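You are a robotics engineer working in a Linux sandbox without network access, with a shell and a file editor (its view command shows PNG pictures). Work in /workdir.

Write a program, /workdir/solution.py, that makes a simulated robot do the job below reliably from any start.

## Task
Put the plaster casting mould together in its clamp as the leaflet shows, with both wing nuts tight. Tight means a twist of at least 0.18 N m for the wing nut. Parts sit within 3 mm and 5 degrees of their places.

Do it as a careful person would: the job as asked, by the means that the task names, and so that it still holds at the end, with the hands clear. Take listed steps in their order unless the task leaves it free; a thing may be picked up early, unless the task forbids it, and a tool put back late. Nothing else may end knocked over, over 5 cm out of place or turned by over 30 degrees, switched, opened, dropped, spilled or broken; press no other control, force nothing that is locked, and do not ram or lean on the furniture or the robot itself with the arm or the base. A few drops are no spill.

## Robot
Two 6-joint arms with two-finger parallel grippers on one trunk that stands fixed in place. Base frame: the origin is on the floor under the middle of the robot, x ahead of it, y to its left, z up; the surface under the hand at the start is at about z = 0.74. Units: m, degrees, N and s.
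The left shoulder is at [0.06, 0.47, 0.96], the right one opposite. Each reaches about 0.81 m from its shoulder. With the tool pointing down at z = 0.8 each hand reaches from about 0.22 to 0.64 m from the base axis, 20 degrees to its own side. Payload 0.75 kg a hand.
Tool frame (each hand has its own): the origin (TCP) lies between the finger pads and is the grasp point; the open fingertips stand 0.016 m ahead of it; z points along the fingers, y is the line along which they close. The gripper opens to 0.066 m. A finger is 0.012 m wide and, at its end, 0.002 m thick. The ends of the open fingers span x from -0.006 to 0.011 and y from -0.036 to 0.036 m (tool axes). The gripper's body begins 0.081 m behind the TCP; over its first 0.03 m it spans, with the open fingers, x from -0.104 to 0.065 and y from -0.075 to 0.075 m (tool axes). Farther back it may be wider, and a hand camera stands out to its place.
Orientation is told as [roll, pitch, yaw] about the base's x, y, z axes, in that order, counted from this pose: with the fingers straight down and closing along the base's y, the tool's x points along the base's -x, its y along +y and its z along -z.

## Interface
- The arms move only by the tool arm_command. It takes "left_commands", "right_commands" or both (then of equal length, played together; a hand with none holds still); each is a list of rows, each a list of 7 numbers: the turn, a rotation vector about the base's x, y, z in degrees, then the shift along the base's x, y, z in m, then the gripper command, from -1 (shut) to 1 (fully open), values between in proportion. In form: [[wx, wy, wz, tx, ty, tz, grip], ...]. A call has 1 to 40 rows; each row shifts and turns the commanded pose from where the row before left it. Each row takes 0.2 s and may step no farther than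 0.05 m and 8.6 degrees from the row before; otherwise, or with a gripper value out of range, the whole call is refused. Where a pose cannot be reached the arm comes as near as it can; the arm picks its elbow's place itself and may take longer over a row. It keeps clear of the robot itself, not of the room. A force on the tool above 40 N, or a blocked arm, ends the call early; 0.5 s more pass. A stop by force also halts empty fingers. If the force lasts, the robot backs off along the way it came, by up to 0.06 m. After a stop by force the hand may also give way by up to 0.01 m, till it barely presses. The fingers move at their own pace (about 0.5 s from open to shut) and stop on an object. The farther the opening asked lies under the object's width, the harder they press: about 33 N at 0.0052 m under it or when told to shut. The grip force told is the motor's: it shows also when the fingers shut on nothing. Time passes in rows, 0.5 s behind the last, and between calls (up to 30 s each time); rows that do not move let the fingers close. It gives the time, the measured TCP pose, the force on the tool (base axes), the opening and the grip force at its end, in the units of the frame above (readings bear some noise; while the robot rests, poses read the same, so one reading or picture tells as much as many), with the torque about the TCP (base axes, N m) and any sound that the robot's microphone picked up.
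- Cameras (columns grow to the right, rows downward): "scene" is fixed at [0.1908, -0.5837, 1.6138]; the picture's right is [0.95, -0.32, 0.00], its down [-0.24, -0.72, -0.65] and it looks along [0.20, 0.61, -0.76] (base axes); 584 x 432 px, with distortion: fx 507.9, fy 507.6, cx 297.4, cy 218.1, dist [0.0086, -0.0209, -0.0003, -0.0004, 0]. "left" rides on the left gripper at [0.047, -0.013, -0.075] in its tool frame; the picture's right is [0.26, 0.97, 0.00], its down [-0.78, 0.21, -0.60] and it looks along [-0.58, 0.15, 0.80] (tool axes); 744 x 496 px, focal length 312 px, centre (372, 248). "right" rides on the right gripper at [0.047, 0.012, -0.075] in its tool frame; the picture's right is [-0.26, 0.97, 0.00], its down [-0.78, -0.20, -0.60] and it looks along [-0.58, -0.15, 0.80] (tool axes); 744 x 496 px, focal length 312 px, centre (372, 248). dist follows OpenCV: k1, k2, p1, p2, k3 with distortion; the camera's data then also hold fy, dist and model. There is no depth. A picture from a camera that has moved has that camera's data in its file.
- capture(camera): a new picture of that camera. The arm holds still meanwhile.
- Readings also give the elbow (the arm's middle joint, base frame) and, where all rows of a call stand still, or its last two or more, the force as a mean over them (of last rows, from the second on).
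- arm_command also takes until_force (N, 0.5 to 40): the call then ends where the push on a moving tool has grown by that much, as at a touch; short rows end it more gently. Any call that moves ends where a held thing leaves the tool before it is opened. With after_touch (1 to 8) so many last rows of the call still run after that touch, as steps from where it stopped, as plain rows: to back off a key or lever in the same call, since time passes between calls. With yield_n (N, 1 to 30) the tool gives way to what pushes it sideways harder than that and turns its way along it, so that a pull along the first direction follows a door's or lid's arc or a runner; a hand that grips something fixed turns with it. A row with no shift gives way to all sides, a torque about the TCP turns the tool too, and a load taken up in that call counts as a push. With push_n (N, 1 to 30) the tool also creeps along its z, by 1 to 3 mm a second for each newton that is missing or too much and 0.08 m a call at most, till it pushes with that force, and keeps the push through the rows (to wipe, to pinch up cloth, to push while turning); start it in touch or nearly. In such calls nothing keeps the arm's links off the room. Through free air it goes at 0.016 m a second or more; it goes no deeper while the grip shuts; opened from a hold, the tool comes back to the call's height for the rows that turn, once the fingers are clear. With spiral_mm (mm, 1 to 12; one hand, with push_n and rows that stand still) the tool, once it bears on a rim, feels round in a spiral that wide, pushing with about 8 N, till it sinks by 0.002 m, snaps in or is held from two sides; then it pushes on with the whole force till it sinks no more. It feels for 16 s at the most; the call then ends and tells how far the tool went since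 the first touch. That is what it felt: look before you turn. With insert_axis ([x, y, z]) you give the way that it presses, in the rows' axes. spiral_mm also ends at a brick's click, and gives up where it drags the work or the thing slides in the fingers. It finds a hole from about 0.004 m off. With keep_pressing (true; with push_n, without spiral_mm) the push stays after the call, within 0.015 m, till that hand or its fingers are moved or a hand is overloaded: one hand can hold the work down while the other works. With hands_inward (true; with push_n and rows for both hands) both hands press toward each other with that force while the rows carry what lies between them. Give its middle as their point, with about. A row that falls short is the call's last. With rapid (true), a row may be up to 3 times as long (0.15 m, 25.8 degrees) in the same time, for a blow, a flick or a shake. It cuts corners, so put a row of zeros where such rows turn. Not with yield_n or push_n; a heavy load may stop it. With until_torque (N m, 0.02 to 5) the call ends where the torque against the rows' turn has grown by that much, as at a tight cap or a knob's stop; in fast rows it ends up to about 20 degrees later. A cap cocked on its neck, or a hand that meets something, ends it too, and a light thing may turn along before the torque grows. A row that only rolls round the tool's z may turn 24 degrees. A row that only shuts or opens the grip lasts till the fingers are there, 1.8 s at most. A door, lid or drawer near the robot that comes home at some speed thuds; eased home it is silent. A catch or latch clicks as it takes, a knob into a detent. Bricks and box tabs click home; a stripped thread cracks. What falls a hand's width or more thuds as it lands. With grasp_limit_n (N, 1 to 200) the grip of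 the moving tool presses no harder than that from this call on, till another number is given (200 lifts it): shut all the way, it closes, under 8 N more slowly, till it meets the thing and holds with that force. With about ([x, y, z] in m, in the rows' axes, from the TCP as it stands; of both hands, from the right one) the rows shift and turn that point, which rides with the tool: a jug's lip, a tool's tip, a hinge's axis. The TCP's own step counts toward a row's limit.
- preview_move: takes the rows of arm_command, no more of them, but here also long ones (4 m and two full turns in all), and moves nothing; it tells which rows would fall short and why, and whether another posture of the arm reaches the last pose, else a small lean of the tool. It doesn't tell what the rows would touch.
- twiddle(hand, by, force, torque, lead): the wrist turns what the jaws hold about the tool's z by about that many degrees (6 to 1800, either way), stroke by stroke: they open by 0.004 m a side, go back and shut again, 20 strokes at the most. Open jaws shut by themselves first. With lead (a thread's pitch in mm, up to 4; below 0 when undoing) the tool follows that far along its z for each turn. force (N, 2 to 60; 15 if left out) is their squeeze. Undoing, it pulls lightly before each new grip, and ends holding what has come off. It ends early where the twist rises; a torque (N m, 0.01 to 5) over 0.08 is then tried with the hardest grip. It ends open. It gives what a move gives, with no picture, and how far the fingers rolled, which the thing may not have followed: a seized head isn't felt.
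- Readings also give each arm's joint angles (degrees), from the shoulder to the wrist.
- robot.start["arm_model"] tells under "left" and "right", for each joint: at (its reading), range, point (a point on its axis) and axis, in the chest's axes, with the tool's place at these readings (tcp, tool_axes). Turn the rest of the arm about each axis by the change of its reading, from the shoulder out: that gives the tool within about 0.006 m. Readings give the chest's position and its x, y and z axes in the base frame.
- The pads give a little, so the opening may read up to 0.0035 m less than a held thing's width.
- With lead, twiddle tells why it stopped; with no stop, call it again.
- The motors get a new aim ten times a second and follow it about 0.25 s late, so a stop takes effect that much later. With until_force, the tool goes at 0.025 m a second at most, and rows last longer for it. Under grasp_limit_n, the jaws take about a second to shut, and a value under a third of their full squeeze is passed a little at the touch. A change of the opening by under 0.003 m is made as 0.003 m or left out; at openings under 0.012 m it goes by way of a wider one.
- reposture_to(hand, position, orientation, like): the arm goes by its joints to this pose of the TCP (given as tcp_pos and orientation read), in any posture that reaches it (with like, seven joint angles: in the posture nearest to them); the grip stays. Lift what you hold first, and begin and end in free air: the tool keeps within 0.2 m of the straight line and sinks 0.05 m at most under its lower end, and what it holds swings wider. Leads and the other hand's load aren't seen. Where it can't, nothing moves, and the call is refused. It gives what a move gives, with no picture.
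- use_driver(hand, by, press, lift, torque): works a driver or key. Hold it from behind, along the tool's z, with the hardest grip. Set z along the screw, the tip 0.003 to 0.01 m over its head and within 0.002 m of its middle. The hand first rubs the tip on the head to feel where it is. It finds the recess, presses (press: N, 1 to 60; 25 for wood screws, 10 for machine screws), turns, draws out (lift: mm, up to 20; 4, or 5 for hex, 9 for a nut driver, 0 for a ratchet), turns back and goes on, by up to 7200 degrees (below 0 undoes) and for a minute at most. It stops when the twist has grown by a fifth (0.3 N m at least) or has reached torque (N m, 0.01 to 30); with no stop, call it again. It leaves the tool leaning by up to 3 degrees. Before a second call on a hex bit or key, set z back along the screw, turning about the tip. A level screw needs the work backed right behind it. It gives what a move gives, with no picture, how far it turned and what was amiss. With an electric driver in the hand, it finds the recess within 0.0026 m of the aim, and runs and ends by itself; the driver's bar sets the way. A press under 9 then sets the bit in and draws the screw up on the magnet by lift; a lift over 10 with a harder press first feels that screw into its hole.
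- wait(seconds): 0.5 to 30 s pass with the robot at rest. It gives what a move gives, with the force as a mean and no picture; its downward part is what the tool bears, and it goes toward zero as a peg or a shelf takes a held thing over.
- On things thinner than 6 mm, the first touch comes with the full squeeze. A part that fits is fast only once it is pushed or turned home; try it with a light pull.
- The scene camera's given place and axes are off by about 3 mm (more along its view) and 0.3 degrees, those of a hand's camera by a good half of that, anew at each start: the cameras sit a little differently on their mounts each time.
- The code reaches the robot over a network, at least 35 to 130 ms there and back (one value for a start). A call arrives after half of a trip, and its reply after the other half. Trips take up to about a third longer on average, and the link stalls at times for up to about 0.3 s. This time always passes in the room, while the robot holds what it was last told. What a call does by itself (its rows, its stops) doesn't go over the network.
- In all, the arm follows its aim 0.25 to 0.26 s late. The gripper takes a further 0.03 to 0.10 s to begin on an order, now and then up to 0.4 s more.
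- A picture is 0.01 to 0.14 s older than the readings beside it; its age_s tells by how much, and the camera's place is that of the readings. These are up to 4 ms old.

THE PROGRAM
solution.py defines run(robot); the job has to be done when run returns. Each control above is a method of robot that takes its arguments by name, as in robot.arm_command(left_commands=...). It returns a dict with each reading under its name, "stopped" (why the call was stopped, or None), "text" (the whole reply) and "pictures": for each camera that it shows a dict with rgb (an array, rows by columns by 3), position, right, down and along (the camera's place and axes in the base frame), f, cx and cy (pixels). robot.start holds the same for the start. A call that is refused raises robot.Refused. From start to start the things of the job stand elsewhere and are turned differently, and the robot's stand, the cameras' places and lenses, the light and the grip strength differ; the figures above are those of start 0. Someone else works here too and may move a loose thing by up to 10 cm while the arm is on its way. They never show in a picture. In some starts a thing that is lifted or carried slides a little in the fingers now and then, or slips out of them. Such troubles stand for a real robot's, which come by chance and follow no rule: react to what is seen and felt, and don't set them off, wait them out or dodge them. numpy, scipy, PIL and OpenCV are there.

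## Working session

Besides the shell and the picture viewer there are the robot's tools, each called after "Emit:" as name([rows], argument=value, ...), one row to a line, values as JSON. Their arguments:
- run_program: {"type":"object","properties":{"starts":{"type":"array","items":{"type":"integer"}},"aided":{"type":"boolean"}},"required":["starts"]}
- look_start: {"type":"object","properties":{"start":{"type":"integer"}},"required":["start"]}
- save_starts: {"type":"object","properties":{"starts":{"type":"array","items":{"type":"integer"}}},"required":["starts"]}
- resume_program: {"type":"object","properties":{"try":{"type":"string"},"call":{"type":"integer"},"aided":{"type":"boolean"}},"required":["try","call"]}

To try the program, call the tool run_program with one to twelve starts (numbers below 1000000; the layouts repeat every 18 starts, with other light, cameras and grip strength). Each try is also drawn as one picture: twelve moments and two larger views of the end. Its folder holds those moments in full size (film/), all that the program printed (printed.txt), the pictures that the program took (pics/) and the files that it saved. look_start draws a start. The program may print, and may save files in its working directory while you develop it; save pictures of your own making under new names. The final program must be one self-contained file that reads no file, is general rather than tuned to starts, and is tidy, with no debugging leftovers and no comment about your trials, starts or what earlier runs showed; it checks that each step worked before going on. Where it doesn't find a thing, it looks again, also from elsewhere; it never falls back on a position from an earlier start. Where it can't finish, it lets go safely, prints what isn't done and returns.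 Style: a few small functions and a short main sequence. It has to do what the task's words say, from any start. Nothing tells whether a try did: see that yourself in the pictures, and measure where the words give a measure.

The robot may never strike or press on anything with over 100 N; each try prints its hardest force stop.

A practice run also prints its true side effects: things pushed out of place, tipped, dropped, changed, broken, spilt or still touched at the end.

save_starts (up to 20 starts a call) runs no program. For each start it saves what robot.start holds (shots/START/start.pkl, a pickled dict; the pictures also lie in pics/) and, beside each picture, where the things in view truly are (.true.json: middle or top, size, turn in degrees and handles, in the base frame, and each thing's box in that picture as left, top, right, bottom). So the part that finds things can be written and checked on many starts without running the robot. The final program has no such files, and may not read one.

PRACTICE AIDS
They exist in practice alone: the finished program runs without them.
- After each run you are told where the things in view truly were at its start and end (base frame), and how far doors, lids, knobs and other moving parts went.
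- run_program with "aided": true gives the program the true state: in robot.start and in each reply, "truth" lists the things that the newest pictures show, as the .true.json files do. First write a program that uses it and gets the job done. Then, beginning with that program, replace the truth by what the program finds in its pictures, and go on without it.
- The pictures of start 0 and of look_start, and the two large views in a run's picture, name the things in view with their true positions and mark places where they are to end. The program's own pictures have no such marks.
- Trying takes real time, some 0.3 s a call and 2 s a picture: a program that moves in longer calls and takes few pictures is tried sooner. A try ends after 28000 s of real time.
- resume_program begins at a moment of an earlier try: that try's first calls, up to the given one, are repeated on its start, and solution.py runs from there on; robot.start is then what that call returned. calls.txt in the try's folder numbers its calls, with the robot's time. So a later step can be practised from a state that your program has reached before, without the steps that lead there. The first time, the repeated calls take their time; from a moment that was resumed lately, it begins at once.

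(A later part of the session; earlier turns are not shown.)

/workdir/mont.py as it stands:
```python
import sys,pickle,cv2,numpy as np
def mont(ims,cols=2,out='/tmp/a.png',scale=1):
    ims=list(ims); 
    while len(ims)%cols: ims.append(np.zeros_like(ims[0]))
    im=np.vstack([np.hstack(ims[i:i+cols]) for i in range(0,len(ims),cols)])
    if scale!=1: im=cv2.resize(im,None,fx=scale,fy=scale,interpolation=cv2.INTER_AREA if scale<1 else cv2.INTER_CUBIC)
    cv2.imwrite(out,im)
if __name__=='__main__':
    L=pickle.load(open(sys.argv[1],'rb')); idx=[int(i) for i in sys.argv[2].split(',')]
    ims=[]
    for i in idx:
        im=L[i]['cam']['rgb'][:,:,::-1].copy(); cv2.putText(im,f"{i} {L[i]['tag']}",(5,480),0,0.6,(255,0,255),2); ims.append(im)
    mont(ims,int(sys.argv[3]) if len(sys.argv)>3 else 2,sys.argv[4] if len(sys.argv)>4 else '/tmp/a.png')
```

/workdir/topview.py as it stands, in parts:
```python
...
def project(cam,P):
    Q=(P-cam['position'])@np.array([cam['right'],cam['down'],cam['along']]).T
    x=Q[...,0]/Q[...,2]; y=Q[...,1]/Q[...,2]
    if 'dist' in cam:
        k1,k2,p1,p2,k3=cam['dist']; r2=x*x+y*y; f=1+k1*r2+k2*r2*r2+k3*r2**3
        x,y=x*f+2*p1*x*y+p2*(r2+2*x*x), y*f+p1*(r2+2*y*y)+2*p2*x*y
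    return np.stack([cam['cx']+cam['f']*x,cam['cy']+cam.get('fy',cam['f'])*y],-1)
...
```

View /tmp/a.png

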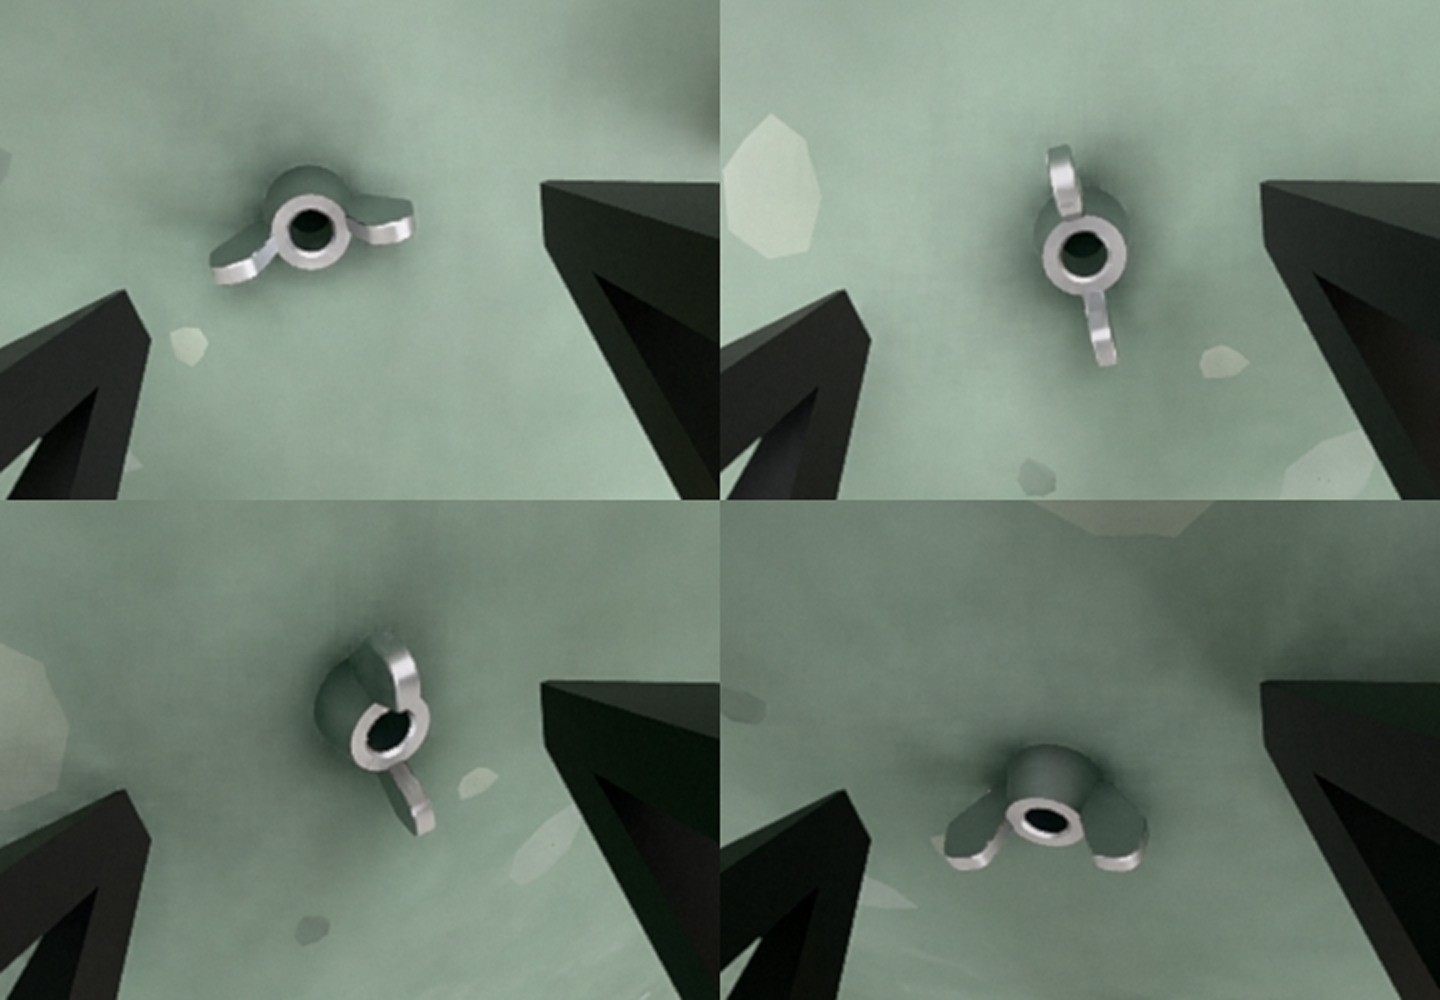

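View /tmp/b.png

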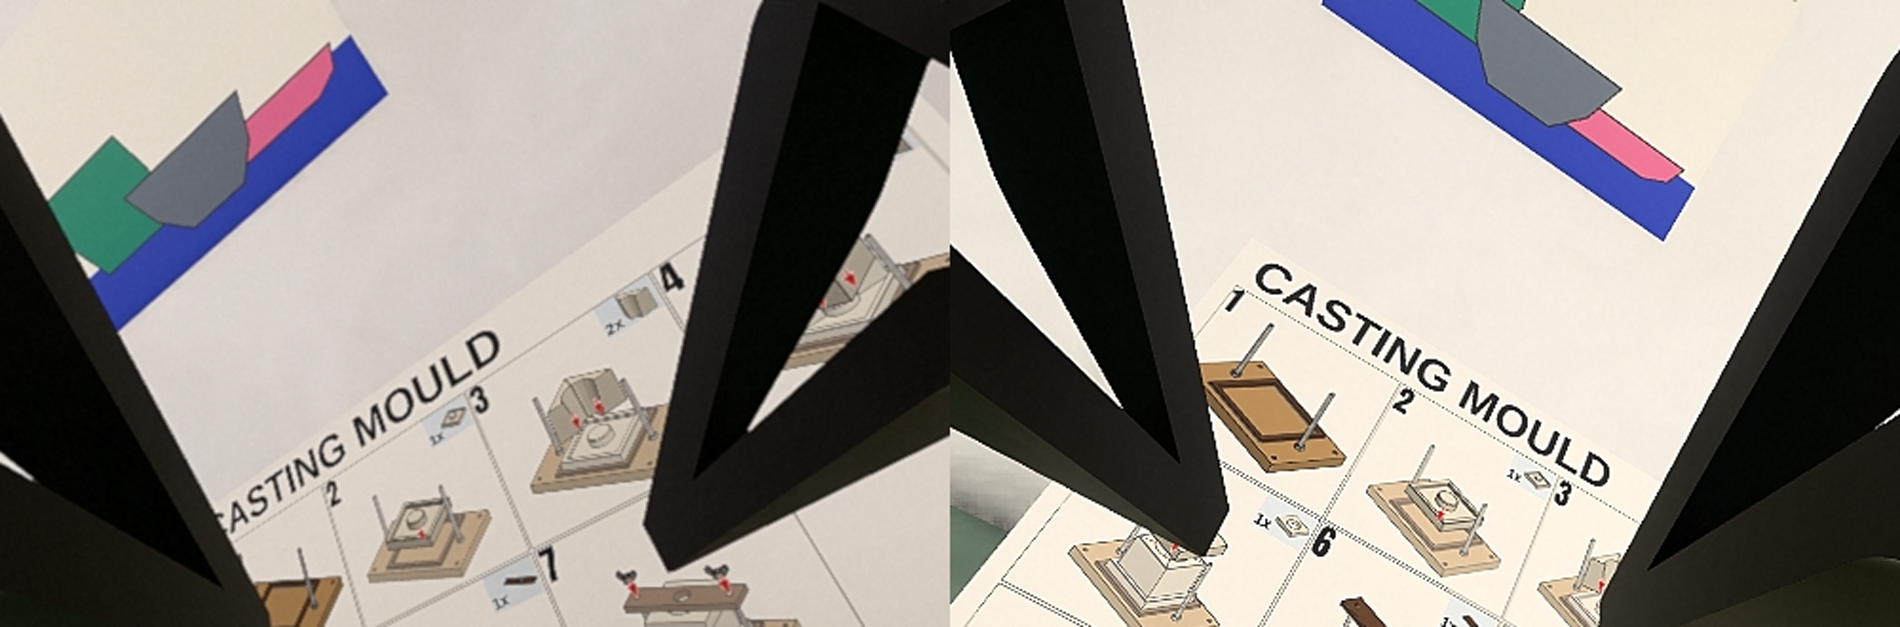

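View /tmp/c.png

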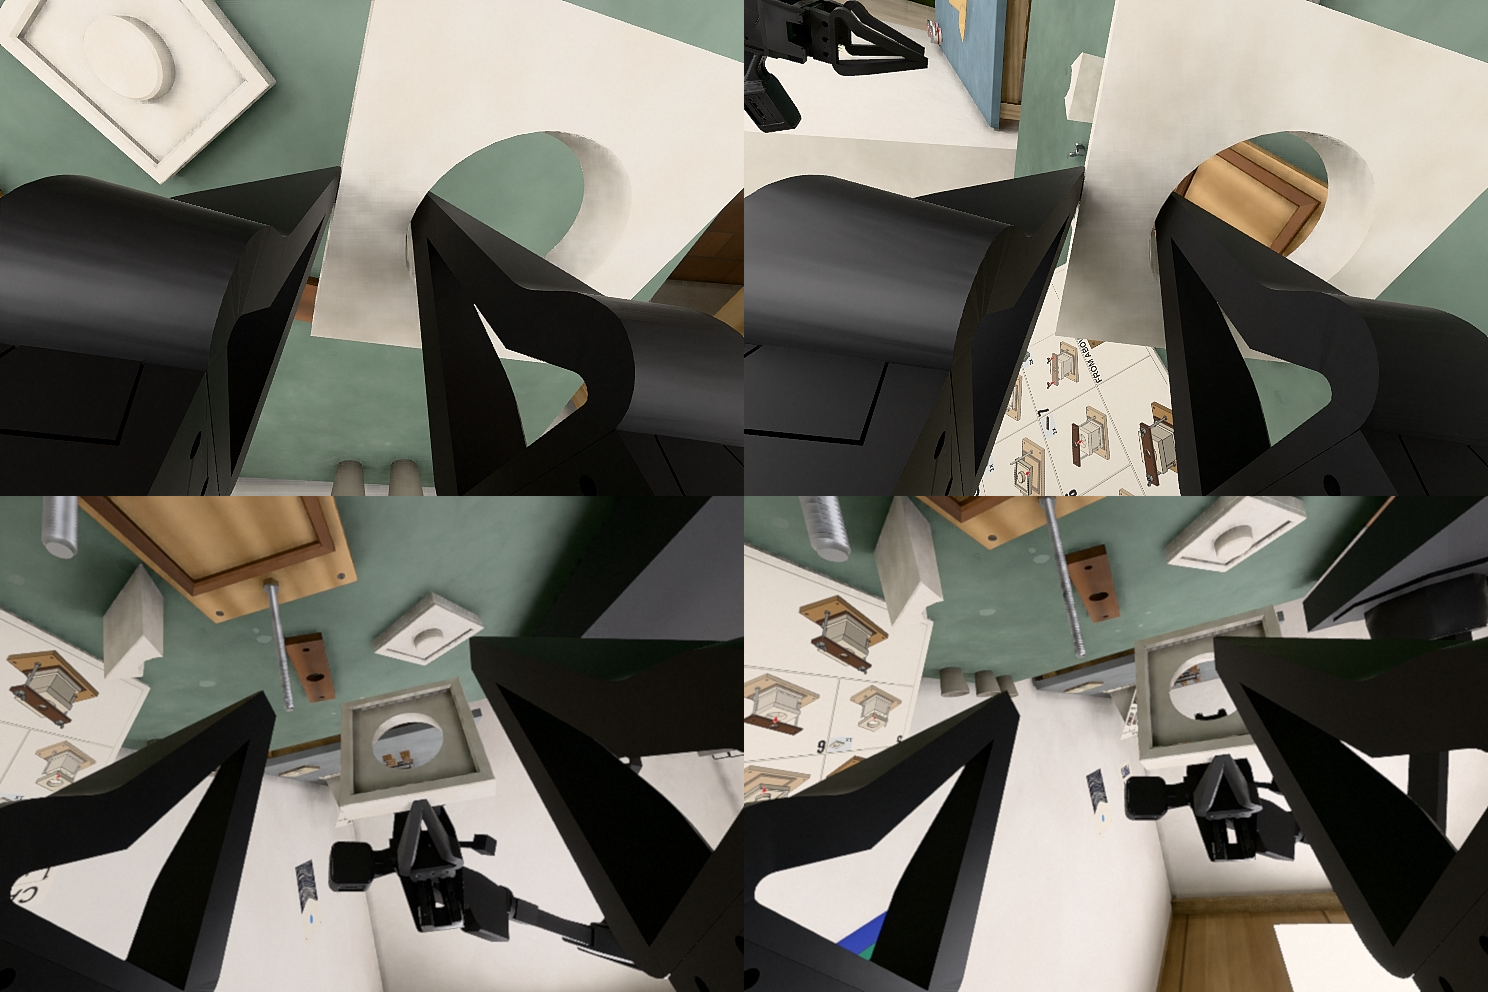

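```bash
cd /workdir; mkdir -p dev; cat > dev/geo.py <<'E'
import numpy as np, cv2
from scipy.spatial.transform import Rotation as Rot
TABLE,PLASTER,PINE,TEAK,STEEL,BLACK=range(6)
def unit(v): return v/np.maximum(np.linalg.norm(v,axis=-1,keepdims=True),1e-12)
def ring(r,z,x=0,y=0,n=32):
    a=np.arange(n)*2*np.pi/n
    return np.c_[x+r*np.cos(a),y+r*np.sin(a),np.full(n,z)]
def rect(a,b,z,x=0,y=0): return np.array([[x+a,y-b,z],[x+a,y+b,z],[x-a,y+b,z],[x-a,y-b,z]],float)
class Block:
    def __init__(s,lo,hi,stuff=None,holes=()):
        lo,hi=np.array(lo,float)/1000,np.array(hi,float)/1000
        s.lo,s.hi,s.stuff,s.holes=lo,hi,stuff,holes
        nxt=np.roll(lo,-1,0); mid=(lo.mean(0)+hi.mean(0))/2
        n=unit(np.vstack([np.cross(nxt-lo,hi-lo),np.cross(lo,nxt).sum(0),np.cross(hi,np.roll(hi,-1,0)).sum(0)]))
        on=np.vstack([lo,lo[0],hi[0]]); n*=np.sign(((on-mid)*n).sum(1))[:,None]
        s.n,s.d=n,(n*on).sum(1)
    def span(s,o,D,grow=0):
        den=D@s.n.T; den[np.abs(den)<1e-9]=1e-9
        t=(s.d+grow-s.n@o)/den
        a=np.where(den<0,t,-9); b=np.where(den>0,t,9); i,j=a.argmax(1),b.argmin(1); k=np.arange(len(D))
        return a[k,i],b[k,j],s.n[i],s.n[j]
    def gap(s,P): return (P@s.n.T-s.d).max(-1)
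    def lines(s):
        k=len(s.lo); z=np.zeros((k,3)); side=s.n[:k]; prev=np.roll(side,1,0)
        smooth=((side*prev).sum(1)>0.9)[:,None]
        return (np.vstack([s.lo,s.hi,s.lo]),np.vstack([np.roll(s.lo,-1,0),np.roll(s.hi,-1,0),s.hi]),np.vstack([z,z,side*smooth]),np.vstack([z,z,prev*smooth]))
def box(a,b,z0,z1,stuff=None,holes=(),x=0,y=0): return Block(rect(a,b,z0,x,y),rect(a,b,z1,x,y),stuff,holes)
def cone(r0,r1,z0,z1,stuff=None,holes=(),x=0,y=0,n=32): return Block(ring(r0,z0,x,y,n),ring(r1,z1,x,y,n),stuff,holes)
def sample(blocks,step=0.003,plan=None):
    out=[]; newplan=[]
    for b in blocks:
        for c in (b,*b.holes):
            A,B,n1,n2=c.lines()
            if plan is None:
                cnt=np.maximum(1,np.round(np.linalg.norm(B-A,axis=1)/step)).astype(int)
                i=np.repeat(np.arange(len(A)),cnt); f=np.concatenate([(np.arange(k)+.5)/k for k in cnt])
                P=A[i]+(B-A)[i]*f[:,None]; ok=b.gap(P)<1e-5
                for h in b.holes: ok&=h.gap(P)>-1e-5
                i,f=i[ok],f[ok]
            else: i,f=plan[len(newplan)]
            newplan.append((i,f))
            out.append(np.c_[A[i]+(B-A)[i]*f[:,None],unit(B-A)[i],n1[i],n2[i]])
    return np.vstack(out),newplan
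def cast(bodies,o,D):
    n=len(D); depth=np.where(D[:,2]<-1e-3,(0.74-o[2])/np.minimum(D[:,2],-1e-3),8.); normal=np.tile([0,0,1.],(n,1)); stuff=np.zeros(n,int); who=np.full(n,-1)
    for k,(blocks,T) in enumerate(bodies):
        R=T[:3,:3]; ol=(o-T[:3,3])@R; Dl=D@R
        for b in blocks:
            a,e,nn,_=b.span(ol,Dl)
            idx=np.flatnonzero((a<e)&(a>0)&(a<depth))
            if not len(idx): continue
            a,e,nn=a[idx],e[idx],nn[idx]
            spans=[h.span(ol,Dl[idx],2e-5) for h in b.holes]
            for c,d,_,m in spans*min(2,len(spans)):
                w=(c<=a)&(a<d); a=np.where(w,d,a); nn[w]=-m[w]
            w=(a<e)&(a<depth[idx]); idx=idx[w]
            depth[idx],normal[idx],stuff[idx],who[idx]=a[w],nn[w]@R.T,b.stuff,k
    return depth,normal,stuff,who
def pose(p,R=np.eye(3)):
    T=np.eye(4); T[:3,:3]=R; T[:3,3]=p; return T
def flat(x,y,yaw,z=0.74): return pose([x,y,z],Rot.from_euler('z',yaw,degrees=True).as_matrix())
def twist(v): return pose(v[:3],Rot.from_rotvec(v[3:]).as_matrix())
def camT(c):
    u,_,v=np.linalg.svd(np.array([c['right'],c['down'],c['along']]).T); return pose(c['position'],u@v)
def proj(c,T,P):
    Q=(P-T[:3,3])@T[:3,:3]; z=np.maximum(Q[...,2],1e-3); x,y=Q[...,0]/z,Q[...,1]/z
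    if 'dist' in c:
        k1,k2,p1,p2,k3=c['dist']; r2=np.minimum(x*x+y*y,1.5); f=1+k1*r2+k2*r2*r2+k3*r2**3
        x,y=x*f+2*p1*x*y+p2*(r2+2*x*x), y*f+p1*(r2+2*y*y)+2*p2*x*y
    return np.stack([c['cx']+c['f']*x,c['cy']+c.get('fy',c['f'])*y],-1)
def visible(c,Tc,bodies,k,S,off=1.2):
    T=bodies[k][1]; R=T[:3,:3]; o=Tc[:3,3]
    P=S[:,:3]@R.T+T[:3,3]; V=P-o; dist=np.linalg.norm(V,axis=1); V=V/dist[:,None]
    uv=proj(c,Tc,P); h,w=c['rgb'].shape[:2]
    ok=((S[:,6:9]@R.T*V).sum(1)*(S[:,9:12]@R.T*V).sum(1)<=0)&(uv>3).all(1)&(uv<[w-4,h-4]).all(1)&(V@Tc[:3,2]>0.3)
    idx=np.flatnonzero(ok); P,V,dist,uv=P[idx],V[idx],dist[idx],uv[idx]
    t=S[idx,3:6]@R.T; N=unit(np.cross(t,V)); t2=unit(proj(c,Tc,P+t*1e-4)-uv); n2=np.c_[-t2[:,1],t2[:,0]]
    n2*=np.sign(((proj(c,Tc,P+N*1e-4)-uv)*n2).sum(1))[:,None]
    e=off/c['f']; d,nn,st,who=cast(bodies,o,np.vstack([unit(V-N*e),unit(V+N*e)])); m=len(idx)
    hit=o+np.vstack([unit(V-N*e),unit(V+N*e)])*d[:,None]
    own=(who==k)&(np.abs(((hit-np.vstack([P,P]))*nn).sum(1))<2e-4)&(np.abs(d-np.r_[dist,dist])<0.008)
    clear=own|(d>np.r_[dist,dist]-0.001-3*e*np.r_[dist,dist])
    differ=(st[:m]!=st[m:])|((nn[:m]*nn[m:]).sum(1)<0.85)|(np.abs(d[:m]-d[m:])>0.004)
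    ok=(own[:m]|own[m:])&clear[:m]&clear[m:]&differ
    return idx[ok],uv[ok],n2[ok],st[:m][ok],st[m:][ok]
def render(c,Tc,bodies,s=2):
    h,w=c['rgb'].shape[:2]; u,v=np.meshgrid(np.arange(0,w,s),np.arange(0,h,s))
    D=unit(np.c_[(u.ravel()-c['cx'])/c['f'],(v.ravel()-c['cy'])/c['f'],np.ones(u.size)])@Tc[:3,:3].T
    d,n,st,who=cast(bodies,Tc[:3,3],D)
    col=np.array([[110,150,120],[240,235,225],[230,180,110],[150,95,55],[170,170,180],[30,30,30]])
    return (col[st]*(0.65+0.35*n@unit(np.array([.3,.2,1])))[:,None]).reshape(*u.shape,3).astype(np.uint8)
E
cat > dev/models.py <<'E'
from geo import *
G=dict(bx=80,by=120,bz=15,fo=66,fi=58,fz=23,ry=85,rr=4,rz=150,hr=7.5,hz=21,sx=66,sy=106,sr=4,
 w=56,fr=47,ffl=14,frz=21,b0=21,b1=20,bt=29,
 cr=47,crz=7,c0=29,c1=31,ct=22,
 sw=45,s0=22,s1=32,sh=70,
 hy=85,hrr=5.5,hc=15,
 n0=9.5,n1=7.5,nz=12,nh=4,wt=1.8)
def make(g):
    from types import SimpleNamespace as NS
    g=NS(**g)
    M={}
    M['clamp']=[box(g.bx,g.by,0,g.bz,PINE),box(g.fo,g.fo,g.bz,g.fz,TEAK,[box(g.fi,g.fi,g.bz,g.fz)])]
    for s in (1,-1):
        M['clamp']+=[cone(g.rr,g.rr,g.hz,g.rz,STEEL,y=s*g.ry,n=24),cone(g.hr,g.hr,g.bz,g.hz,STEEL,y=s*g.ry,n=6)]
        M['clamp']+=[cone(g.sr,g.sr,g.bz,g.bz+.3,STEEL,x=t*g.sx,y=s*g.sy,n=16) for t in (1,-1)]
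    M['foot']=[box(g.w,g.w,0,g.frz,PLASTER,[box(g.fr,g.fr,g.ffl,g.frz)]),cone(g.b0,g.b1,g.ffl,g.bt,PLASTER)]
    M['collar']=[box(g.w,g.w,0,g.ct,PLASTER,[box(g.cr,g.cr,0,g.crz),cone(g.c0,g.c1,g.crz,g.ct)])]
    def trap(r,z): return [[g.sw,g.sw,z],[-g.sw,g.sw,z],[-r*.7071,r*.7071,z],[r*.7071,r*.7071,z]]
    M['side']=[Block(trap(g.s0,0),trap(g.s1,g.sh),PLASTER,[cone(g.s0,g.s1,0,g.sh)])]
    M['bar']=[box(103,25,0,12,TEAK,[cone(g.hc,g.hc,0,12),cone(g.hrr,g.hrr,0,12,x=g.hy,n=16),cone(g.hrr,g.hrr,0,12,x=-g.hy,n=16)])]
    wing=np.array([[7,3],[13,6],[19,13],[20,17],[18.5,20],[15.5,21],[12,19],[6,12]])
    M['nut']=[cone(g.n0,g.n1,0,g.nz,STEEL,[cone(g.nh,g.nh,0,g.nz,n=16)],n=24)]+[Block(np.c_[s*wing[:,0],[-g.wt]*8,wing[:,1]],np.c_[s*wing[:,0],[g.wt]*8,wing[:,1]],STEEL) for s in (1,-1)]
    return M
E
cat > dev/t1.py <<'E'
import sys; sys.path[:0]=['/workdir','/workdir/dev']
from models import *
import pickle
from mont import mont
M=make(G); S={k:sample(v)[0] for k,v in M.items()}
print({k:len(v) for k,v in S.items()})
def side(x,y,yaw): return flat(x,y,yaw)@pose([0,-0.0305,0])
things=[('clamp',flat(0.488,-0.008,0)),('foot',flat(.335,.266,130)),('collar',flat(.369,.452,80)),('bar',flat(.518,.3,78)),('side',side(.441,-.287,176+180)),('side',side(.316,-.048,-31+180)),('side',side(.613,.074,25+180)),('side',side(.619,-.157,-78+180)),('nut',flat(.555,-.333,-33)),('nut',flat(.357,-.148,101))]
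def overlay(c,Tc,things,z=1):
    im=cv2.resize(c['rgb'][:,:,::-1],None,fx=z,fy=z,interpolation=cv2.INTER_CUBIC); B=[(M[n],T) for n,T in things]
    for k,(n,T) in enumerate(things):
        for p in visible(c,Tc,B,k,S[n])[1]: cv2.circle(im,tuple(((p+.5)*z-.5).round().astype(int)),1 if z>1 else 0,(255,0,255),-1)
    return im
if __name__=='__main__':
    import json,time
    c=json.load(open('runs/003_start0/pics/018_scene.json')); c['rgb']=cv2.imread('runs/003_start0/pics/018_scene.png')[:,:,::-1]
    t=time.time(); im=overlay(c,camT(c),things,3); print(time.time()-t)
    cv2.imwrite('/tmp/a.png',im[300:1250,550:1500])
E
python3 dev/t1.py
```

```text
{'clamp': 3674, 'foot': 804, 'collar': 868, 'side': 469, 'bar': 744, 'nut': 316}
0.07161784172058105
```

View /tmp/a.png

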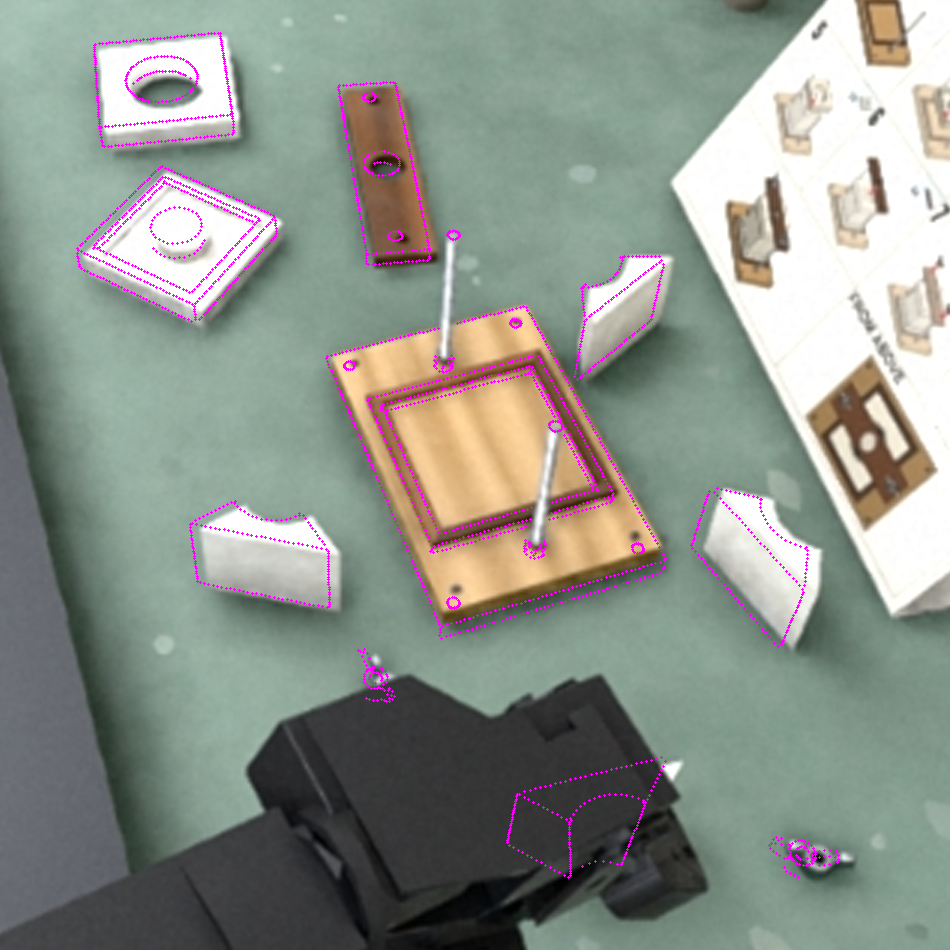

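```bash
cd /workdir; cat > dev/t2.py <<'E'
import sys; sys.path[:0]=['/workdir','/workdir/dev']
import pickle,numpy as np,cv2
from mont import mont
def feats(rgb):
    l=np.log(cv2.GaussianBlur(rgb.astype(np.float32),(0,0),0.6)+8)
    return l[...,0]-l[...,1],l[...,2]-l[...,1],l[...,1]
ims=[]
for s in range(18):
    d=pickle.load(open(f'shots/{s}/start.pkl','rb')); o=[]
    for c in ('scene','left','right'):
        a,b,L=feats(d['pictures'][c]['rgb'])
        g=(a+b<-0.15)&(a<0)&(L>3.9)
        a0,b0,L0=[np.median(x[g]) for x in(a,b,L)]
        w=(L>L0+0.3)&(L<5.5)&(np.abs(a-a0-0.22)<0.12)&(b>b0-0.05)
        o.append('%5.2f %5.2f %4.2f |%5.2f %5.2f'%(a0,b0,L0,np.median(a[w])-a0,np.median(b[w])-b0))
        if s in(4,9,16) and c!='right':
            H,_,_=np.histogram2d((b-b0)[L>L0-1].ravel(),(a-a0)[L>L0-1].ravel(),bins=300,range=[[-.8,.7],[-.3,1.2]])
            im=cv2.applyColorMap(np.clip(np.log1p(H)*45,0,255).astype(np.uint8),cv2.COLORMAP_INFERNO)
            for v in (0,.2,.4,.6,.8): im[::6,int((v+.3)*200)]=255
            for v in (-.4,-.2,0,.2,.4): im[int((v+.8)*200),::6]=255
            ims.append(im)
    print(s,'   '.join(o))
mont(ims,6)
E
python3 dev/t2.py
```

```text
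0 -0.16 -0.09 5.06 | 0.18  0.06   -0.12 -0.12 5.05 | 0.16  0.06   -0.11 -0.10 5.16 | 0.15  0.07
1 -0.19 -0.11 4.90 | 0.17  0.08   -0.14 -0.13 5.02 | 0.16  0.07   -0.13 -0.12 4.97 | 0.16  0.06
2 -0.15 -0.14 4.97 | 0.16  0.08   -0.09 -0.12 5.12 | 0.15  0.07   -0.10 -0.15 5.00 | 0.16  0.07
3 -0.11 -0.11 4.88 | 0.16  0.08   -0.12 -0.14 5.05 | 0.15  0.06   -0.15 -0.13 5.00 | 0.16  0.07
4 -0.07 -0.13 4.90 | 0.16  0.08   -0.14 -0.07 5.11 | 0.15  0.06   -0.12 -0.07 5.30 |  nan   nan
5 -0.16 -0.10 4.81 | 0.18  0.08   -0.15 -0.07 4.96 | 0.17  0.06   -0.19 -0.06 4.85 | 0.18  0.06
6 -0.12 -0.17 4.83 | 0.17  0.09   -0.13 -0.11 4.93 | 0.16  0.07   -0.09 -0.12 5.23 |  nan   nan
7 -0.14 -0.12 5.03 | 0.16  0.08   -0.12 -0.12 5.01 | 0.16  0.07   -0.20 -0.09 5.22 |  nan   nan
8 -0.17 -0.11 4.84 | 0.17  0.08   -0.12 -0.12 4.92 | 0.16  0.06   -0.14 -0.14 4.84 | 0.17  0.07
9 -0.23 -0.08 4.80 | 0.18  0.07   -0.18 -0.10 4.89 | 0.18  0.07   -0.16 -0.10 4.86 | 0.17  0.07
10 -0.17 -0.09 4.72 | 0.19  0.08   -0.14 -0.09 4.84 | 0.17  0.06   -0.15 -0.10 4.92 | 0.17  0.07
11 -0.12 -0.15 4.94 | 0.17  0.09   -0.15 -0.16 4.89 | 0.17  0.06   -0.14 -0.13 5.08 | 0.16  0.07
12 -0.13 -0.14 4.87 | 0.17  0.07   -0.14 -0.11 4.96 | 0.16  0.06   -0.14 -0.11 5.08 | 0.16  0.06
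13 -0.14 -0.14 4.83 | 0.16  0.08   -0.11 -0.14 5.23 |  nan   nan   -0.13 -0.12 5.07 | 0.16  0.07
14 -0.20 -0.07 4.85 | 0.18  0.08   -0.16 -0.09 5.14 | 0.16  0.06   -0.15 -0.09 5.13 | 0.16  0.06
15 -0.14 -0.12 5.06 | 0.16  0.08   -0.14 -0.10 5.24 |  nan   nan   -0.15 -0.13 5.15 | 0.15  0.07
16 -0.08 -0.19 4.84 | 0.17  0.09   -0.16 -0.12 4.91 | 0.17  0.07   -0.14 -0.16 4.99 | 0.16  0.07
17 -0.13 -0.14 4.86 | 0.17  0.07   -0.12 -0.14 4.84 | 0.16  0.06   -0.16 -0.13 4.84 | 0.17  0.08
numpy/_core/fromnumeric.py:3860: RuntimeWarning: Mean of empty slice.
  return _methods._mean(a, axis=axis, dtype=dtype,
numpy/_core/_methods.py:144: RuntimeWarning: invalid value encountered in divide
  ret = ret.dtype.type(ret / rcount)
```

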